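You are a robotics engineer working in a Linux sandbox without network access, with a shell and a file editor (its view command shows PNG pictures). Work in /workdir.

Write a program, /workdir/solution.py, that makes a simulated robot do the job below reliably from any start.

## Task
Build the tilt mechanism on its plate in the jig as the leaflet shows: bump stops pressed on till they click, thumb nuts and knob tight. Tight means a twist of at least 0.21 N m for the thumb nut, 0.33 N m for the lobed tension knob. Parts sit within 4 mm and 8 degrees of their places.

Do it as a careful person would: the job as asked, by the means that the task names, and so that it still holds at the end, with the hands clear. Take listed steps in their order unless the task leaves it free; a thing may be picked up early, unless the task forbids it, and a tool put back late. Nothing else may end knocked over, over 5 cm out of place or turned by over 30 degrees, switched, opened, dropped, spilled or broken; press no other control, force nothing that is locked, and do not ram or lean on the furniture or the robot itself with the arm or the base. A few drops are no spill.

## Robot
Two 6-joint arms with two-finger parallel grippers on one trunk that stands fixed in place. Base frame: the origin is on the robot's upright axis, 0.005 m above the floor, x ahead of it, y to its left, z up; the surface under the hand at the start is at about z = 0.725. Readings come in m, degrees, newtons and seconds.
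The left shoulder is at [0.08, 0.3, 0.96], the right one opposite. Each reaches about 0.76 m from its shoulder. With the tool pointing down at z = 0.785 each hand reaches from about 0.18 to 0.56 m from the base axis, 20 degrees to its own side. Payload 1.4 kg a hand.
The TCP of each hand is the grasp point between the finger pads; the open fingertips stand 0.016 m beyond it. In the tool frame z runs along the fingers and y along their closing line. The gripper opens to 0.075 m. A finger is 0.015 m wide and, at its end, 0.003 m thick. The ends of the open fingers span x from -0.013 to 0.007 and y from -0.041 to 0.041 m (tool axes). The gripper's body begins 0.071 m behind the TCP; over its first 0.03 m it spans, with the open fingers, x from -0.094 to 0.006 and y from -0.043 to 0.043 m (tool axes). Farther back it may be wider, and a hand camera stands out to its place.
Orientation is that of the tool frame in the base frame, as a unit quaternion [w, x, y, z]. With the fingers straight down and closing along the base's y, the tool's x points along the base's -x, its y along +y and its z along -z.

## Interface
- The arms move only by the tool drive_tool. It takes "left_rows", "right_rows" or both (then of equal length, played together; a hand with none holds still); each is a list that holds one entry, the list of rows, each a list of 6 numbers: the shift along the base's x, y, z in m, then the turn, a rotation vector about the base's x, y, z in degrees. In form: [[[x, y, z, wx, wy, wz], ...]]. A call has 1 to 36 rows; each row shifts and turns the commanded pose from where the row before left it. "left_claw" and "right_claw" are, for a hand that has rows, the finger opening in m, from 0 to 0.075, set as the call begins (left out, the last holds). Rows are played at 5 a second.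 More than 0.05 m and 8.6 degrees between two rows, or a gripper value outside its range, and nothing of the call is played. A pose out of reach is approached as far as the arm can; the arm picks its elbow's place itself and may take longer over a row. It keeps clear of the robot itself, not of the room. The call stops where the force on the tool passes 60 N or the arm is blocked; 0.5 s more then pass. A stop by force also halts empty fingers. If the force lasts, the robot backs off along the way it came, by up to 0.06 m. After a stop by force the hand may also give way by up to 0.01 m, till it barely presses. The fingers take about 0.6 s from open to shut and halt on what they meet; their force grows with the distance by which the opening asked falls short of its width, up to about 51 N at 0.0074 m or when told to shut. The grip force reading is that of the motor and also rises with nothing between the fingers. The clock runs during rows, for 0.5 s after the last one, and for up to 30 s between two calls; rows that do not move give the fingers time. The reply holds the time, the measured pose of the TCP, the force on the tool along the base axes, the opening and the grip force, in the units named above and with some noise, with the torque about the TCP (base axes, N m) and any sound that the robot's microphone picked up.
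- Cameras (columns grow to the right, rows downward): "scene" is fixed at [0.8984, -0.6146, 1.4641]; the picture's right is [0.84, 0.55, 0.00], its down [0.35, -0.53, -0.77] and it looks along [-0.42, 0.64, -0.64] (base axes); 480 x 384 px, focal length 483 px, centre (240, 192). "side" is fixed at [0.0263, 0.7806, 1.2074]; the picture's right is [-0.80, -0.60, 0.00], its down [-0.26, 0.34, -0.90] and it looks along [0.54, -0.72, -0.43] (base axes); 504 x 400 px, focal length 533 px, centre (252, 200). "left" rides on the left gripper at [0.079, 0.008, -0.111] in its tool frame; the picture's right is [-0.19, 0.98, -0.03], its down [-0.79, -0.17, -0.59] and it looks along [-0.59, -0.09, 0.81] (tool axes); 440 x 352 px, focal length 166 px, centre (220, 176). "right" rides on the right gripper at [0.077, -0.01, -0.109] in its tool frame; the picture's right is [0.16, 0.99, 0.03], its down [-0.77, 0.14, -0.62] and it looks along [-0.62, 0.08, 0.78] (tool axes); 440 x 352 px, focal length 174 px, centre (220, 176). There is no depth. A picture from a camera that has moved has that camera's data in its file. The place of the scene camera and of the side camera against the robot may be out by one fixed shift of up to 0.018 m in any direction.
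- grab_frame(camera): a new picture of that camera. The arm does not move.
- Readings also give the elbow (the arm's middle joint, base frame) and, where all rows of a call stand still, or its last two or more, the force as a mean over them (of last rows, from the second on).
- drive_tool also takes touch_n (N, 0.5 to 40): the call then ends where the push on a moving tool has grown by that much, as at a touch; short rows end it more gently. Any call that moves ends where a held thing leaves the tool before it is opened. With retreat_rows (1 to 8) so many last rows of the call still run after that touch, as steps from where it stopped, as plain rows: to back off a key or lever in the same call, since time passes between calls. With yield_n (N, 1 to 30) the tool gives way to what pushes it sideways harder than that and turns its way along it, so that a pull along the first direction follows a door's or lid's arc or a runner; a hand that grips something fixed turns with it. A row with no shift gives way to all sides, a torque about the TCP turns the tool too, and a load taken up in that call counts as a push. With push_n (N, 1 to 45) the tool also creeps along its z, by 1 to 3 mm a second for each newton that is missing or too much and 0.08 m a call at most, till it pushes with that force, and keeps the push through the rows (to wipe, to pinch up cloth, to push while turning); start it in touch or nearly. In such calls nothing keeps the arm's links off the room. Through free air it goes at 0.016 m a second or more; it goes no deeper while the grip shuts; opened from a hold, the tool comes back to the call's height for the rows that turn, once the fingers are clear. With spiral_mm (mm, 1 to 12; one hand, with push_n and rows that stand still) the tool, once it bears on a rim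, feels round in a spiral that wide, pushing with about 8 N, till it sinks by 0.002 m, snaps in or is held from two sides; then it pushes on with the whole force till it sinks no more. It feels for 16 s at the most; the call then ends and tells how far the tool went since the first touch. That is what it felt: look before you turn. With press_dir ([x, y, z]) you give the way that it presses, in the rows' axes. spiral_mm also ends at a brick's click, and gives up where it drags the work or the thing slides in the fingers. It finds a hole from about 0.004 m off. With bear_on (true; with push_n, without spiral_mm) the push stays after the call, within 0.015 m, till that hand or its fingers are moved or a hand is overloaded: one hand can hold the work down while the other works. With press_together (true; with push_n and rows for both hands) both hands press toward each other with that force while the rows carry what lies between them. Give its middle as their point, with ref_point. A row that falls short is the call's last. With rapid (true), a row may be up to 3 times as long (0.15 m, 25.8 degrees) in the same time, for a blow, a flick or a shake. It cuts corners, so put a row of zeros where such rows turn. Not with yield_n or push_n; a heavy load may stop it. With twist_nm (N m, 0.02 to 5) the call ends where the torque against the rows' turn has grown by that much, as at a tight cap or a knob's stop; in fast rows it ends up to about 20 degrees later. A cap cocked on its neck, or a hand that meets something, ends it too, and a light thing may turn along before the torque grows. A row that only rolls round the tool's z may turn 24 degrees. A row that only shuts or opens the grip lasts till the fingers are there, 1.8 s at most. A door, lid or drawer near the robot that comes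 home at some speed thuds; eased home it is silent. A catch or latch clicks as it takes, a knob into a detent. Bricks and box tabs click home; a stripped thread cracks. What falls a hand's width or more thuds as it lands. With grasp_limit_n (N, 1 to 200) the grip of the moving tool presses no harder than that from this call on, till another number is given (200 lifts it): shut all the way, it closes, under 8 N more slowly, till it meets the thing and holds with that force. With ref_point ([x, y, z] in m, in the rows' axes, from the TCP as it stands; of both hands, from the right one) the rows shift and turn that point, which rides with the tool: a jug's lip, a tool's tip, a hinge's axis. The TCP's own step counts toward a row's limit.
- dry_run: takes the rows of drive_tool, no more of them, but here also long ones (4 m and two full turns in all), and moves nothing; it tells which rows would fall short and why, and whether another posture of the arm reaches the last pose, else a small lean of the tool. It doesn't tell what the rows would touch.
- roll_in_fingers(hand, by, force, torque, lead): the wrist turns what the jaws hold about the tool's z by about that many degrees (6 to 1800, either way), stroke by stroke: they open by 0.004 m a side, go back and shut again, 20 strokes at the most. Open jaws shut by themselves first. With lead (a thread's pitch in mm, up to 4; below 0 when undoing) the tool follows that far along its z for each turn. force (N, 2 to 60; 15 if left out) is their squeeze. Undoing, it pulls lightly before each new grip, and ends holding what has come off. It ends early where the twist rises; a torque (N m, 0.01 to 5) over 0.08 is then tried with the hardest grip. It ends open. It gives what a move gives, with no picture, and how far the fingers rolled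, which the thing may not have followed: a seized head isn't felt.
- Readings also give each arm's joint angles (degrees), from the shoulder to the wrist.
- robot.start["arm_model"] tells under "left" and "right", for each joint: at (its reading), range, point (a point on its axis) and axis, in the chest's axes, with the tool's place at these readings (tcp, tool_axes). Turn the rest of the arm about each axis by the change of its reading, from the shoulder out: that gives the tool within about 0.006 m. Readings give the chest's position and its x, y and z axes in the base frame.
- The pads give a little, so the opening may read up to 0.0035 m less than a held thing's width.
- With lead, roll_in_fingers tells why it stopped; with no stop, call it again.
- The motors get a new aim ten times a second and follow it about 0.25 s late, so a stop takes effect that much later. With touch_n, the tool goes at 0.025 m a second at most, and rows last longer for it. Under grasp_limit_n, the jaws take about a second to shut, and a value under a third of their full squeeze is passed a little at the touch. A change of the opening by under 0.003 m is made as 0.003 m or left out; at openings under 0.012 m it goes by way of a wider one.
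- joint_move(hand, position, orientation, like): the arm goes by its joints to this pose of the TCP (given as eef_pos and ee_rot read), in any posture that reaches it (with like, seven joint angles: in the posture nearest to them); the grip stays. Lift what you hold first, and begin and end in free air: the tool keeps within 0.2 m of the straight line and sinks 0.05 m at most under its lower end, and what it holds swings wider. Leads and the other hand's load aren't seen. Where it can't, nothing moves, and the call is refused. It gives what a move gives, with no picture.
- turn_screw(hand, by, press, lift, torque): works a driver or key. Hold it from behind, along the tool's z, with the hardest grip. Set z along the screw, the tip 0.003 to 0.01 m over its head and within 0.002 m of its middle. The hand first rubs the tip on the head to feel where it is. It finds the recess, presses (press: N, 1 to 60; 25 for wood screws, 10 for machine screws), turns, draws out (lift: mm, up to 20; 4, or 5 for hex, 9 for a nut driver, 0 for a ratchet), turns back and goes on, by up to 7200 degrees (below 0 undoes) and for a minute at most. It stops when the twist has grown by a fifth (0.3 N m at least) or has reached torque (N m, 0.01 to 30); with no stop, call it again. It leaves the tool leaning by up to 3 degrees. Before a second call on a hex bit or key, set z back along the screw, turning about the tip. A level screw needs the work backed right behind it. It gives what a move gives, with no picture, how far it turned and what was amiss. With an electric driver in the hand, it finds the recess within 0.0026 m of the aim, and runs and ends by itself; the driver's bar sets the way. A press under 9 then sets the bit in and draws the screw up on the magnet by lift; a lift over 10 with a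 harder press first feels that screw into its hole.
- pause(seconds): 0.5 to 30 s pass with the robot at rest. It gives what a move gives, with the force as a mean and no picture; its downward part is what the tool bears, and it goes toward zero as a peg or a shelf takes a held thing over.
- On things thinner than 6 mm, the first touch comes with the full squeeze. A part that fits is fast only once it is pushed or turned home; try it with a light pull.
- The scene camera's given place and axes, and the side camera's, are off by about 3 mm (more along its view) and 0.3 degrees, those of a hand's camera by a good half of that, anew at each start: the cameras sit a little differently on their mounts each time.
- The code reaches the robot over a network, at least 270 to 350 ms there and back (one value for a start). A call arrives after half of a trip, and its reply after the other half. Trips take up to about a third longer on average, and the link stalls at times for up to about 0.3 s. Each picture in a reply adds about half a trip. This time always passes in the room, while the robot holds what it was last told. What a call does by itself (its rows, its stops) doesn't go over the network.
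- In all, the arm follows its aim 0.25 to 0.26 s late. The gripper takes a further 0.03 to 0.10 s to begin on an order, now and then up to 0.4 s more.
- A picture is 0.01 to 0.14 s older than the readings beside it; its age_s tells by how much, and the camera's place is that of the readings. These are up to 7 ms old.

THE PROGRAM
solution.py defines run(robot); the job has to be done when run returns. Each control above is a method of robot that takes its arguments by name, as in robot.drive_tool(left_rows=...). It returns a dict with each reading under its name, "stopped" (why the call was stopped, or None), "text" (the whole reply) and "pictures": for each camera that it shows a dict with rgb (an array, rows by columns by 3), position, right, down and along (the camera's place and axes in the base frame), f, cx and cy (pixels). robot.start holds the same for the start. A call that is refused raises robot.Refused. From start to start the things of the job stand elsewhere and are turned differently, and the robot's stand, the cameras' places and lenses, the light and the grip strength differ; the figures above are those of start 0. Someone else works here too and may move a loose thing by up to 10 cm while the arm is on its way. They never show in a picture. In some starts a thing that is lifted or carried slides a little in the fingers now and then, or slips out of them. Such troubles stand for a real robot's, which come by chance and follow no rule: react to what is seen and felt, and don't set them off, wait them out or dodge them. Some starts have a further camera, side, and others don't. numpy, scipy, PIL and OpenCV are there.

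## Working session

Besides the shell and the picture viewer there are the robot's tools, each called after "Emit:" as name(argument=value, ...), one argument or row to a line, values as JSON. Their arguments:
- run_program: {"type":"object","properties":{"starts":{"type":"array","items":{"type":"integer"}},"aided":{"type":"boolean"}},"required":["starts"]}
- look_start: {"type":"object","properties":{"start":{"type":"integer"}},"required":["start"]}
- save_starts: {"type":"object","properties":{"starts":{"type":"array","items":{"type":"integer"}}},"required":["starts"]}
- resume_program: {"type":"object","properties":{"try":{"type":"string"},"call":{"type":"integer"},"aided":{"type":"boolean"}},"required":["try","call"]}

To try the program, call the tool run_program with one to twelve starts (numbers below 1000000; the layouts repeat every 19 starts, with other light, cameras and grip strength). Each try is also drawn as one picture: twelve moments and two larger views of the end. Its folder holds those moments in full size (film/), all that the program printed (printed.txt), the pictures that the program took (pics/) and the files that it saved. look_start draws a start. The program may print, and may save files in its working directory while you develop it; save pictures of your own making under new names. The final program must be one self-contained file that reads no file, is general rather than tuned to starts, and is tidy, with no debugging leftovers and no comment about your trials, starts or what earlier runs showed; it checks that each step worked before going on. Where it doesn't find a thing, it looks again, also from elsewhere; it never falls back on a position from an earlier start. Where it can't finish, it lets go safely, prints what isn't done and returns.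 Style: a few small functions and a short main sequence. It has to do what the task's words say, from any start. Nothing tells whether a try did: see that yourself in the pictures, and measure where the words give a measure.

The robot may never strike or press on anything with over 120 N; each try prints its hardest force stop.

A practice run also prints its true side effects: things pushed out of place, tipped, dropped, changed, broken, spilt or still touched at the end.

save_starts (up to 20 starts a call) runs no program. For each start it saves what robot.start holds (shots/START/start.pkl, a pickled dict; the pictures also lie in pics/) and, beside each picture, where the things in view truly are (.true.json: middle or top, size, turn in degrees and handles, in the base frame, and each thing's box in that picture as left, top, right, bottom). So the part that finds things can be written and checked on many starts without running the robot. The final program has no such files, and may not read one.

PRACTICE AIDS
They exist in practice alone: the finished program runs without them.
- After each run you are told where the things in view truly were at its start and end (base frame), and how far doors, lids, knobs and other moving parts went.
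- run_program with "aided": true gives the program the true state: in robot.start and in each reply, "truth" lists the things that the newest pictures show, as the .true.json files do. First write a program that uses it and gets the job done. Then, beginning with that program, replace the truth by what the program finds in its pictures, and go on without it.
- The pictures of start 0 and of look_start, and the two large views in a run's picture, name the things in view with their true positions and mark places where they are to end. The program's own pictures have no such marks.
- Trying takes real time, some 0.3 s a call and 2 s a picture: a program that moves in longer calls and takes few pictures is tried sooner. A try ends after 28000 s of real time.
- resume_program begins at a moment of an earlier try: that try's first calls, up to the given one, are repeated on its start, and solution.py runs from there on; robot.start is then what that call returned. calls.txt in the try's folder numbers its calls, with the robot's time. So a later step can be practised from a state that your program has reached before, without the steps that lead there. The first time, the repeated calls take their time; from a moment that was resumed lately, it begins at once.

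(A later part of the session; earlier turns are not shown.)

View /workdir/tmp/a.png

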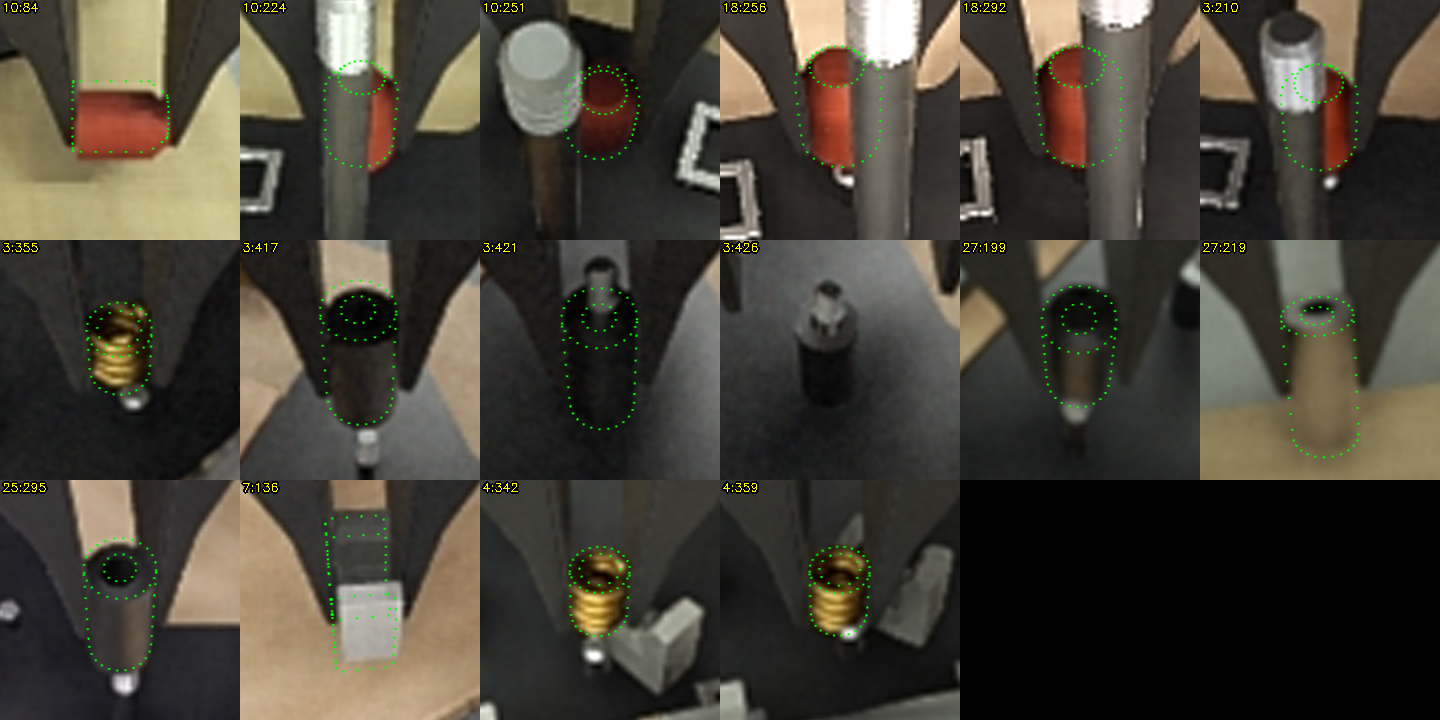

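```bash
cd /workdir && W=140 dev/lg 013_start27 221 253 'press|feel' | head -50
```

```text
 221 457 l glide 18r [-32 85.9 88] err [-2.1 1.4 -1.5 0.2 0.1 0] F [-1 0 -1] gap 12.1 part [-30.1 89.6 57.5] t0.2 
 221 457 > slide_on left Seat(spacer sleeve [-28 88 4]) [-28 88 4] t0.0
 222 457 look 133 [-0.74 -0.57 -0.06 -0.12 0.11 -0.2]
 223 459 l glide 7r [-29.4 84.3 80.8] err [0.6 -0.2 0.8 0 -0.1 0] F [2 -1 -0] gap 12.1 part [-27.4 87.8 50.8] t0.1 
 224 462 l land 9r [-27 84.5 75.2] err [3 0 3.2 -0.1 -0.7 0.2] F [1 -2 1] gap 12.1 part [-24.6 88 45.2] t0.7 
 226 466 l go 3r [-31.4 85.4 81.4] err [-1.4 0.9 -2.6 0.3 0.1 0] F [2 -2 -1] gap 12.1 part [-29.4 89.1 51.4] t0.3 
 227 469 l glide 7r [-28.2 83.6 81.9] err [1.8 -0.9 1.8 -0.2 -0.2 0] F [0 -1 0] gap 12.1 part [-26.1 87 51.8] t0.3 
 228 471 l glide 7r [-30.4 84.7 80.4] err [-0.4 0.2 0.3 0.2 0 0.1] F [-1 0 0] gap 12.1 part [-28.5 88.3 50.3] t0.2 
 229 474 l land 9r [-26.3 82.3 75] err [3.8 -2.1 3 -0.1 -0.9 0.1] F [2 -2 3] gap 12.1 part [-23.8 85.8 45] t0.9 
 231 478 l go 3r [-30.4 84.8 78.7] err [-0.4 0.4 -5.4 0.6 0.2 0.1] F [-1 0 -1] gap 12.1 part [-28.5 88.7 48.7] t0.6 
 232 481 l glide 7r [-30.8 84.3 78.1] err [-0.8 -0.2 -2 0.1 0.3 0] F [-5 5 -0] gap 12.1 part [-29 87.9 48] t0.3 
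 233 483 l glide 7r [-29.1 83.6 81.2] err [0.9 -0.9 1.2 -0.1 -0.2 0.1] F [0 0 0] gap 12.1 part [-27 87.1 51.2] t0.2 
 234 485 l glide 7r [-29.2 83.6 80.7] err [0.8 -0.9 0.7 -0.1 -0.1 0] F [-2 2 0] gap 12.1 part [-27.2 87 50.7] t0.1 
 235 488 l land 9r [-28.5 83.5 75.3] err [1.5 -1 3.3 -0.1 -0.6 -0.1] F [1 0 2] gap 12.1 part [-26.1 86.9 45.3] t0.6 
 237 492 l go 3r [-32.3 85.5 79.1] err [-2.3 1 -5 0.3 0.4 0.2] F [0 0 -1] gap 12.1 part [-30.5 89.2 49] t0.5 
 238 492 look 130 [-0.6 -0.61 -0.26 -0.03 0.12 -0.16]
 239 495 l glide 7r [-30.3 83.7 80.1] err [-0.2 -0.8 -0.1 0.2 0 0] F [0 0 -1] gap 12.1 part [-28.2 87.3 50] t0.2 
 240 498 l land 9r [-28.7 84.2 74.9] err [1.4 -0.3 2.8 -0.2 -0.6 -0.1] F [1 1 1] gap 12.1 part [-26.3 87.6 44.8] t0.6 
 242 502 l go 3r [-31.4 85.5 80.4] err [-1.3 1 -3.7 0.2 0.2 0.1] F [0 0 -2] gap 12.1 part [-29.4 89.1 50.3] t0.3 
 243 505 l glide 7r [-29 83.8 81.1] err [1 -0.7 1 -0.2 -0.3 0] F [2 -2 0] gap 12.1 part [-26.8 87.2 51] t0.3 
 244 507 l glide 7r [-30.3 84 78.6] err [-0.3 -0.5 -1.5 0 0.1 0] F [0 0 -1] gap 12.1 part [-28.4 87.5 48.5] t0.1 
 245 509 l glide 7r [-31 83.7 79.3] err [-0.9 -0.8 -0.8 -0.2 0 -0.2] F [3 -4 -1] gap 12.1 part [-28.9 87 49.2] t0.2 
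 246 512 l land 9r [-26.6 84.6 75] err [3.4 0.1 2.9 -0.2 -0.6 0.1] F [-5 3 1] gap 12.1 part [-24.3 88 44.9] t0.7 
 248 516 l go 3r [-30.6 85.8 80.8] err [-0.5 1.3 -3.3 0.3 0.2 -0.1] F [0 1 -2] gap 12.1 part [-28.7 89.4 50.7] t0.4 
 249 518 l glide 7r [-30.7 86 79.9] err [-0.7 1.5 -0.2 0 0.2 0.1] F [-4 4 -1] gap 12.1 part [-28.8 89.5 49.8] t0.2 
 250 521 l glide 7r [-29.8 85 78.4] err [0.3 0.5 -1.7 0 0.1 0.4] F [-4 5 -0] gap 12.1 part [-27.8 88.5 48.3] t0.1 
 251 523 l glide 7r [-28.6 83.8 81.6] err [1.5 -0.7 1.5 0 -0.3 0] F [-2 0 -0] gap 12.1 part [-26.3 87.3 51.5] t0.3 
 252 526 l land 9r [-28.8 83.7 75] err [1.2 -0.8 2.8 -0.1 -0.4 0.2] F [-6 6 1] gap 12.1 part [-26.6 87.2 44.8] t0.4 
```

```bash
cd /workdir && wc -l src/*.py
```

```text
  167 src/a_geometry.py
  100 src/b_belief.py
  172 src/c_view.py
   97 src/d_shape.py
  164 src/e_parts.py
  188 src/f_hand.py
  185 src/g_plan.py
  134 src/h_find.py
   96 src/i_bench.py
  116 src/j_work.py
  131 src/k_fit.py
   82 src/l_job.py
 1632 total
```

```bash
cd /workdir && cat src/a_geometry.py src/b_belief.py src/c_view.py
```

```text
"""Build the tilt mechanism in its jig with two arms and their hand cameras.

Lengths are in mm and angles in degrees. A pose is a 4 x 4 matrix in the base frame.
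"""
from collections import namedtuple
from copy import copy

import cv2
import numpy as np
from scipy.ndimage import gaussian_filter1d
from scipy.spatial.transform import Rotation

inv, norm = np.linalg.inv, np.linalg.norm
X, Y, Z = np.eye(3)


class Failed(Exception):
    """A step did not work."""


# ---------------------------------------------------------------- poses

def shift(vector):
    vector = np.asarray(vector, float)
    pose = np.tile(np.eye(4), vector.shape[:-1] + (1, 1))
    pose[..., :3, 3] = vector
    return pose


def turn(axis, angle=1.0):
    vector = np.asarray(angle, float)[..., None] * axis
    pose = shift(0 * vector)
    matrix = Rotation.from_rotvec(vector.reshape(-1, 3), degrees=True).as_matrix()
    pose[..., :3, :3] = matrix.reshape(vector.shape + (3,))
    return pose


def place_of(pose):
    return pose[..., :3, 3]


def turn_of(pose):
    return Rotation.from_matrix(pose[..., :3, :3]).as_rotvec(degrees=True)


def tilt_of(pose):
    return np.degrees(np.arccos(np.clip(pose[..., 2, 2], -1, 1)))


def raised(pose, height):
    return shift(np.asarray(height, float)[..., None] * Z) @ pose


def scaled(pose, factor):
    """The same pose in another unit of length."""
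    return shift((factor - 1) * place_of(pose)) @ pose


def carry(pose, points):
    """Points given in a pose's own frame, as seen from outside it."""
    points = np.asarray(points, float)
    if pose.ndim == 2:
        return points @ pose[:3, :3].T + pose[:3, 3]
    return points @ np.swapaxes(pose[..., :3, :3], -1, -2) + pose[..., None, :3, 3]


def nudge(step):
    """The pose of a shift and a rotation vector, given as six numbers."""
    return shift(step[:3]) @ turn(np.asarray(step[3:], float))


def step_between(start, end):
    """The shift and the rotation vector, in base axes, from one pose to another."""
    return np.concatenate([place_of(end) - place_of(start), turn_of(end @ inv(start))], -1)


def stepped(pose, step):
    """The pose after such a step."""
    return shift(place_of(pose)) @ nudge(step) @ shift(-place_of(pose)) @ pose


def unit(vector):
    return vector / (norm(vector, axis=-1, keepdims=True) + 1e-12)


def heading_of(vector):
    return np.degrees(np.arctan2(vector[..., 1], vector[..., 0]))


def tool_pose(place, heading, lean):
    """Fingers down, swung forward by lean; their closing line lies level, across the heading."""
    return shift(place) @ turn(Z, heading) @ turn(Y, 180 - np.asarray(lean))


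# ---------------------------------------------------------------- the arm

SHOULDER = {"left": np.array([60., 300, 960]), "right": np.array([60., -300, 960])}
JOINT_AXES = np.array([Z, Y, Y, Y, X, Z])
LINKS = np.array([[20., 0, 0], [0, 0, 264], [-60, 0, 245], [0, 0, 74], [0, 0, 0], [44, 0, 167]])
JOINT_LOW, JOINT_HIGH = np.array([[-120, -88, 22, -88, -88, -118], [120, 118, 175, 88, 88, 118]])
GIVE = np.array([0.72, 0.72, 0.72, 5.3, 5.3, 5.3])  # how far each joint yields to one N m
STICTION = np.array([0.3, 0.6, 0.45, 0.38, 0.38, 0.38])  # how far the aim must lead a joint to break it loose


def link_poses(side, angles, base=np.eye(4), stretch=np.zeros(6)):
    """The pose at the end of each link; the last one is the tool's."""
    poses = [shift(SHOULDER[side]) @ base]
    for link in turn(JOINT_AXES, angles) @ shift(LINKS + stretch[:, None] * Z):
        poses.append(poses[-1] @ link)
    return np.array(poses[1:])


def joint_angles(side, pose):
    """Inverse kinematics of one or many poses; out of reach, the elbow comes out straight."""
    wrist = place_of(pose @ shift(-LINKS[5])) - SHOULDER[side]
    swing = heading_of(wrist)
    axes = (turn(Z, -swing) @ pose)[..., :3, :3]
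    pitch = (np.arctan2(axes[..., 0, 2], axes[..., 2, 2]) + 0.5) % (2 * np.pi) - 0.5
    bend = -np.arcsin(np.clip(axes[..., 1, 2], -1, 1))
    roll = np.arctan2(axes[..., 1, 0], axes[..., 1, 1])
    out = norm(wrist[..., :2], axis=-1) - LINKS[0, 0] - LINKS[3, 2] * np.sin(pitch)
    up = wrist[..., 2] - LINKS[3, 2] * np.cos(pitch)
    upper, fore = norm(LINKS[1]), norm(LINKS[2])
    elbow = np.arccos(np.clip((out ** 2 + up ** 2 - upper ** 2 - fore ** 2) / (2 * upper * fore), -1, 1))
    lift = np.arctan2(out, up) - np.arctan2(fore * np.sin(elbow), upper + fore * np.cos(elbow))
    elbow = elbow + np.arctan2(-LINKS[2, 0], LINKS[2, 2])
    return np.degrees(np.stack([np.radians(swing), lift, elbow, pitch - lift - elbow, bend, roll], -1))


def gravity_torques(side, angles):
    """Rough load on each joint in N m, which is what makes the arm sag."""
    poses = link_poses(side, angles)
    ends = place_of(poses)
    centres = np.array([(ends[0] + ends[1]) / 2, (ends[1] + ends[2]) / 2, ends[3], ends[3] + 70 * poses[5, :3, 2]])
    weights, borne_by = np.array([12, 12, 5, 8]), np.array([1, 2, 3, 5])
    torques = np.zeros(6)
    for joint in range(1, 6):
        moment = (weights * (borne_by >= joint)) @ (centres - ends[joint - 1]) / 1000
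        torques[joint] = np.cross(Z, moment) @ poses[joint - 1, :3, :3] @ JOINT_AXES[joint]
    return torques


def pressing(side, angles):
    """How far the aim must lead each joint for the tool to press straight down with one newton."""
    poses = link_poses(side, angles)
    arms = place_of(poses[-1]) - np.r_[[SHOULDER[side]], place_of(poses[:-1])]
    return GIVE * np.einsum("nij,nj,ni->n", poses[:, :3, :3], JOINT_AXES, np.cross(Z, arms)) / 1000


def line(side, start, goal):
    """Poses at short steps from one to another: the joints turn evenly, but the climb is steady and a short way straight."""
    first, last = joint_angles(side, np.array([start, goal]))
    shares = np.linspace(0, 1, int(max(norm(place_of(goal - start)) / 10, np.abs(last - first).max() / 5)) + 2)
    poses = np.array([link_poses(side, first + t * (last - first))[-1] for t in shares])
    straight = slice(0 if norm(place_of(goal - start)[:2]) < 60 else 2, 3)
    poses[:, straight, 3] = (place_of(start) + shares[:, None] * place_of(goal - start))[:, straight]
    return poses


def paced(poses, speed):
    """Poses along a line, one for each fifth of a second, easing in and out."""
    steps = step_between(poses[:-1], poses[1:])
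    times = np.r_[0, np.cumsum(np.maximum(5 * norm(steps[:, :3], axis=1) / speed, norm(steps[:, 3:], axis=1) / 7.5) + 1e-6)]
    count = int(times[-1]) + 1
    shares = np.cumsum(np.convolve(np.ones(count), np.ones(min(count, 3))))
    stages = np.interp(shares / shares[-1] * times[-1], times, np.arange(len(times))) - 1e-9
    return [stepped(poses[int(stage)], stage % 1 * steps[int(stage)]) for stage in stages]
from a_geometry import *
# ---------------------------------------------------------------- what the robot believes

class Belief:
    """Kalman filter over the jig's pose and size and over the errors of both arms' readings.

    The work is described in the jig's frame: origin under the plate's middle on the board's top,
    lengths as designed. The state is the jig's x, y, z, heading and size, then ARM_DOUBT for each arm.
    """
    ARM_DOUBT = np.array([
        [3, 3, 3, 0.3, 0.9, 0.3],  # the shoulder's pose
        [1.5, 1.5, 1.5, 2.5, 2.5, 2.5],  # joint offsets
        [0, 0.1, 0.06, 0.4, 0.4, 0],  # sag for each N m
        [0, 2.5, 2.5, 1, 0, 1],  # link lengths
        [1.5, 1.5, 2.2, 0.17, 0.17, 0.17],  # the camera's seat
        [0.12, 0.1, 0.1, 0.08, 0.1, 0.1]])  # play
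    ARM = {"left": 5, "right": 41}

    def __init__(self):
        self.mean = np.r_[520, 0, 740, 0, 0.95, np.zeros(72)]
        self.cover = np.diag(np.r_[20, 20, 10, 4, 0.03, self.ARM_DOUBT.ravel(), self.ARM_DOUBT.ravel()] ** 2)

    @property
    def size(self):
        return self.mean[4]

    def to_base(self, pose):
        return shift(self.mean[:3]) @ turn(Z, self.mean[3]) @ scaled(pose, self.size)

    def to_jig(self, pose):
        return scaled(turn(Z, -self.mean[3]) @ shift(-self.mean[:3]) @ pose, 1 / self.size)

    def errors(self, side):
        return self.mean[self.ARM[side]:][:36].reshape(6, 6)

    def tool(self, side, reading):
        """Where in the jig's frame a tool is that reads this pose."""
        base, offset, sag, stretch, _, play = self.errors(side)
        angles = joint_angles(side, reading)
        bent = link_poses(side, angles + offset + sag * gravity_torques(side, angles) + play, nudge(base), stretch)
        return self.to_jig(bent[-1] @ inv(link_poses(side, angles)[-1]) @ reading)

    def reading(self, side, pose):
        """What the tool reads when it is at this pose in the jig's frame."""
        reading = wanted = self.to_base(pose)
        for _ in range(4):
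            reading = reading @ inv(self.to_base(self.tool(side, reading))) @ wanted
        return reading

    def seat(self, side, mount):
        """The camera's pose on its tool."""
        return scaled(mount @ nudge(self.errors(side)[4]), 1 / self.size)

    def expect(self, side, reading, mount):
        """The camera's pose in the jig's frame, and how it changes with the state."""
        pose, slope = self.tool(side, reading) @ self.seat(side, mount), np.zeros((6, len(self.mean)))
        for i in np.r_[0:5, self.ARM[side] + np.flatnonzero(self.ARM_DOUBT)]:
            self.mean[i] += 1e-4
            slope[:, i] = step_between(pose, self.tool(side, reading) @ self.seat(side, mount)) / 1e-4
            self.mean[i] -= 1e-4
        return pose, slope

    def gain(self, slope, weight):
        return self.cover @ slope.T @ inv(np.eye(len(slope)) + weight @ slope @ self.cover @ slope.T) @ weight

    def narrow(self, gain, slope):
        self.cover = self.cover - gain @ slope @ self.cover
        self.cover = (self.cover + self.cover.T) / 2

    def learn(self, side, reading, mount, seen, weight):
        """Take in a camera pose found in a picture; weight is the picture's information on it."""
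        prior = self.mean.copy()
        for _ in range(4):
            pose, slope = self.expect(side, reading, mount)
            miss, gain = step_between(pose, seen), self.gain(slope, weight)
            self.mean = prior + gain @ (miss + slope @ (self.mean - prior))
            if norm(miss) < 4:
                break
        self.narrow(gain, slope)

    def learn_seat(self, side, mount, miss, weight):
        """Take in how far from their place the fingers show in the hand's own picture."""
        slope = np.zeros((3, len(self.mean)))
        slope[:, self.ARM[side] + 24:][:, :3] = -mount[:3, :3]
        gain = self.gain(slope, weight)
        self.mean = self.mean + gain @ miss
        self.narrow(gain, slope)

    def moved(self, side, change):
        """The play of each joint is forgotten as far as the arm has moved."""
        play = np.arange(30, 36) + self.ARM[side]
        keep = np.ones(len(self.mean))
        keep[play] = np.exp(-0.1 - (np.abs(change) + np.abs(change).mean()) / 10)
        self.mean = self.mean * keep
        self.cover = self.cover * np.outer(keep, keep)
        self.cover[play, play] += (1 - keep[play] ** 2) * self.ARM_DOUBT[5] ** 2

    def doubt_jig(self, amount):
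        """The jig lies loose on the table and may have slid by about this much."""
        self.cover[[0, 1, 3], [0, 1, 3]] += (amount * np.array([1, 1, 0.25])) ** 2
from b_belief import *
# ---------------------------------------------------------------- pictures and the jig in them

PLATE_TOP, TABLE = 4, -12
BOARD = np.array([(180., -400), (180, 400), (-120, 400), (-120, -400)])
PLATE = np.array([(85., -120), (85, -92), (56, -60), (56, 20), (85, 46.3), (85, 120)])
PLATE = np.r_[PLATE, PLATE[::-1] * [-1, 1]]
PLATE_EDGES = {1: (.08, .92), 2: (.04, .96), 3: (.08, .92), 4: (.04, .36), 5: (.06, .18), 11: (.06, .18)}


def camera_pose(picture):
    pose = shift(1000 * np.array(picture["position"]))
    axes = np.array([picture["right"], picture["down"], picture["along"]]).T
    pose[:3, :3] = Rotation.from_matrix(axes).as_matrix()
    return pose


class View:
    """A picture with its camera's pose in the jig's frame; free marks what the hand doesn't hide."""

    def __init__(self, picture, pose):
        self.pixels = np.array(picture["rgb"], np.uint8)
        self.focal, self.centre = picture["f"], np.array([picture["cx"], picture["cy"]]) - 0.5
        self.pose = pose
        self.free = np.pad(np.ones(np.subtract(self.pixels.shape[:2], 4), np.uint8), 2)

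    @property
    def rgb(self):
        return np.float32(self.pixels)

    def depth(self, points):
        return (points - place_of(self.pose)) @ self.pose[:3, 2]

    def project(self, points):
        local = (points - place_of(self.pose)) @ self.pose[:3, :3]
        return self.focal * local[..., :2] / np.maximum(local[..., 2:], 1) + self.centre

    def without(self, solids):
        """The same view, but blind where these solids are."""
        view = copy(self)
        view.free = self.free.copy()
        for corners in (solid.reshape(-1, 3) for solid in solids if self.depth(solid).max() > 10):
            hull = cv2.convexHull(self.project(corners).clip(-4000, 4000).round().astype(np.int32))
            cv2.fillConvexPoly(view.free, hull, 0)
            cv2.polylines(view.free, [hull], True, 0, 3)
        return view

    def shows(self, pixels):
        return sample(self.free, pixels, cv2.INTER_NEAREST) > 0

    def across(self, points, outward, along):
        """The unit normals in the picture of edges that run through these points."""
        pixels = self.project(points)
        normals = unit(self.project(points + along) - pixels)[..., ::-1] * [1, -1]
        return normals * np.sign(np.sum((self.project(points + outward) - pixels) * normals, -1))[..., None]

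    def slopes(self, points, normals):
        """How many pixels each edge moves along its normal for a mm that its point moves."""
        local = (points - place_of(self.pose)) @ self.pose[:3, :3]
        back = -np.sum(normals * local[:, :2], 1) / local[:, 2]
        return (np.c_[normals, back] * self.focal / local[:, 2:]) @ self.pose[:3, :3].T


def sample(image, pixels, method=cv2.INTER_LINEAR):
    """The image's values at an array of pixel places."""
    flat = np.asarray(pixels, np.float32).reshape(-1, 2).clip(-4000, 4000)
    grid = np.resize(flat, (len(flat) // 256 + 1, 256, 2))
    values = cv2.remap(image, grid, None, method, borderMode=cv2.BORDER_REPLICATE)
    return values.reshape((-1,) + image.shape[2:])[:len(flat)].reshape(pixels.shape[:-1] + image.shape[2:])


def woodness(rgb):
    red, blue = rgb[..., 0], rgb[..., 2]
    return np.clip(5 * (red - blue) / (red + blue + 40), 0, 1)


def edge_profiles(image, pixels, normals, reach):
    """Offsets along the normals, and the height of the image's step at each of them."""
    pitch, blur = (0.5, 0.8) if reach < 6 else (1.0, 2.5)
    offsets = np.arange(-reach - 3 * blur, reach + 3 * blur + 0.01, pitch)
    line = pixels[:, None] + normals[:, None] * offsets[:, None]
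    aside = (normals[:, ::-1] * [1, -1])[:, None]
    values = sum(sample(image, line + k * aside, cv2.INTER_CUBIC) for k in (-1, 0, 1)) / 3
    return offsets, gaussian_filter1d(values, blur / pitch, axis=1, order=1) * 2.5 * blur / pitch


def strongest(offsets, steps, reach):
    """The offset and height of each profile's best step; the height is 0 where it has no peak."""
    best = np.where(np.abs(offsets) <= reach, steps * (1 - 0.3 * (offsets / reach) ** 2), -np.inf).argmax(1)
    before, peak, after = (steps[np.arange(len(best)), best + k] for k in (-1, 0, 1))
    between = np.clip(0.5 * (before - after) / np.minimum(before - 2 * peak + after, -1e-9), -1, 1)
    return offsets[best] + between * (offsets[1] - offsets[0]), peak * (peak >= np.maximum(before, after))


def jig_outline():
    """Points on the plate's and the board's outline: place, direction, and the height of the edge's foot."""
    pieces = [(BOARD[i], BOARD[(i + 1) % 4], (.01, .99), 0, -10.6, 8) for i in range(4)]
    for i, span in PLATE_EDGES.items():
        a, b = PLATE[i], PLATE[(i + 1) % 12]
        pieces += [(a, b, span, PLATE_TOP, 0, 3), (b * [-1, 1], a * [-1, 1], 1 - np.array(span), PLATE_TOP, 0, 3)]
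    rows = [[*(a + t * (b - a)), top, *unit(b - a), 0, foot] for a, b, span, top, foot, gap in pieces
            for t in np.linspace(*span, int(norm(b - a) * abs(span[1] - span[0]) / gap) + 1)]
    return np.split(np.array(rows), [3, 6], axis=1)


JIG_OUTLINE = jig_outline()


def jig_edges(view, reach):
    """The outline's points that show as edges: the points, the pixels found and their normals."""
    points, along, foot = JIG_OUTLINE
    outward, on_plate = np.cross(along, Z), points[:, 2] > 0
    facing = np.sum((place_of(view.pose) - points) * outward, 1) > 0
    points = np.where(facing[:, None], np.c_[points[:, :2], foot], points)
    pixels, normals = view.project(points), view.across(points, outward, along)
    keep = view.shows(pixels) & (view.depth(points) > 30)
    points, pixels, normals, on_plate = points[keep], pixels[keep], normals[keep], on_plate[keep]
    if len(points) < 10:
        return points, pixels, normals
    red, _, blue = cv2.split(view.rgb)
    layers = np.dstack([red / 100, (blue - red) / 50]) if reach < 6 else woodness(view.rgb)[..., None] * np.float32([1, -1])
    offsets, steps = edge_profiles(layers, pixels, normals, reach)
    offsets, heights = strongest(offsets, np.where(on_plate[:, None], steps[..., 0], steps[..., 1]), reach)
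    good = heights > 0.25
    return points[good], (pixels + normals * (offsets + 0.18)[:, None])[good], normals[good]


def track_jig(view, cover):
    """Move the view's pose till the jig's outline lies on its edges.

    Returns the picture's information on that pose and how many points agree.
    """
    expected, weight, agree = view.pose, np.zeros((6, 6)), 0
    doubt = np.sqrt(np.trace(cover[:3, :3]) + 9 * np.trace(cover[3:, 3:]))
    for reach in [r for r in (40, 30, 20, 12, 8) if r < 4 * doubt] + [5, 3, 2.5]:
        points, found, normals = jig_edges(view, reach)
        if len(points) < 10:
            return np.zeros((6, 6)), 0
        spread = max(reach / 6, 0.4)
        for _ in range(4):
            miss = np.sum((view.project(points) - found) * normals, 1)
            slopes = view.slopes(points, normals)
            slopes = np.c_[-slopes, np.radians(np.cross(slopes, points - place_of(view.pose)))]
            trust = 0.5 / (spread ** 2 + miss ** 2)
            weight = slopes.T @ (slopes * trust[:, None])
            pull = slopes.T @ (trust * miss) + inv(cover) @ step_between(expected, view.pose)
            view.pose = stepped(view.pose, -np.linalg.solve(weight + inv(cover), pull))
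        agree = np.sum(np.abs(miss) < 0.7)
    return weight, agree


def plan_points(xs, ys, height):
    """A level grid of points: rows run along x, columns along y."""
    return np.stack(np.broadcast_arrays(xs[:, None], ys[None, :], float(height)), -1)


def search_jig(view, reach):
    """Where the jig's pattern of wood fits best, as a pose in the frame that the view now has."""
    xs, ys = np.arange(-200 - reach, 261 + reach, 4.), np.arange(-480 - reach, 481 + reach, 4.)
    points = plan_points(xs, ys, 0)
    pixels = view.project(points)
    wood = (sample(woodness(view.rgb), pixels) - 0.4) * (view.shows(pixels) & (view.depth(points) > 30))
    fits = []
    for heading in np.arange(-24, 25, 2.):
        pattern = np.full((116, 241), -0.5, np.float32)
        for outline, value in ((BOARD, 1), (PLATE, -3)):
            corners = (outline @ turn(Z, heading)[:2, :2].T + [200, 480]) / 4
            cv2.fillPoly(pattern, [corners[:, ::-1].round().astype(np.int32)], value)
        _, score, _, (column, row) = cv2.minMaxLoc(cv2.matchTemplate(np.float32(wood), pattern, cv2.TM_CCORR))
        fits.append((score, 4 * row - reach, 4 * column - reach, heading))
    _, x, y, heading = max(fits)
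    return shift([x, y, 0]) @ turn(Z, heading)
```

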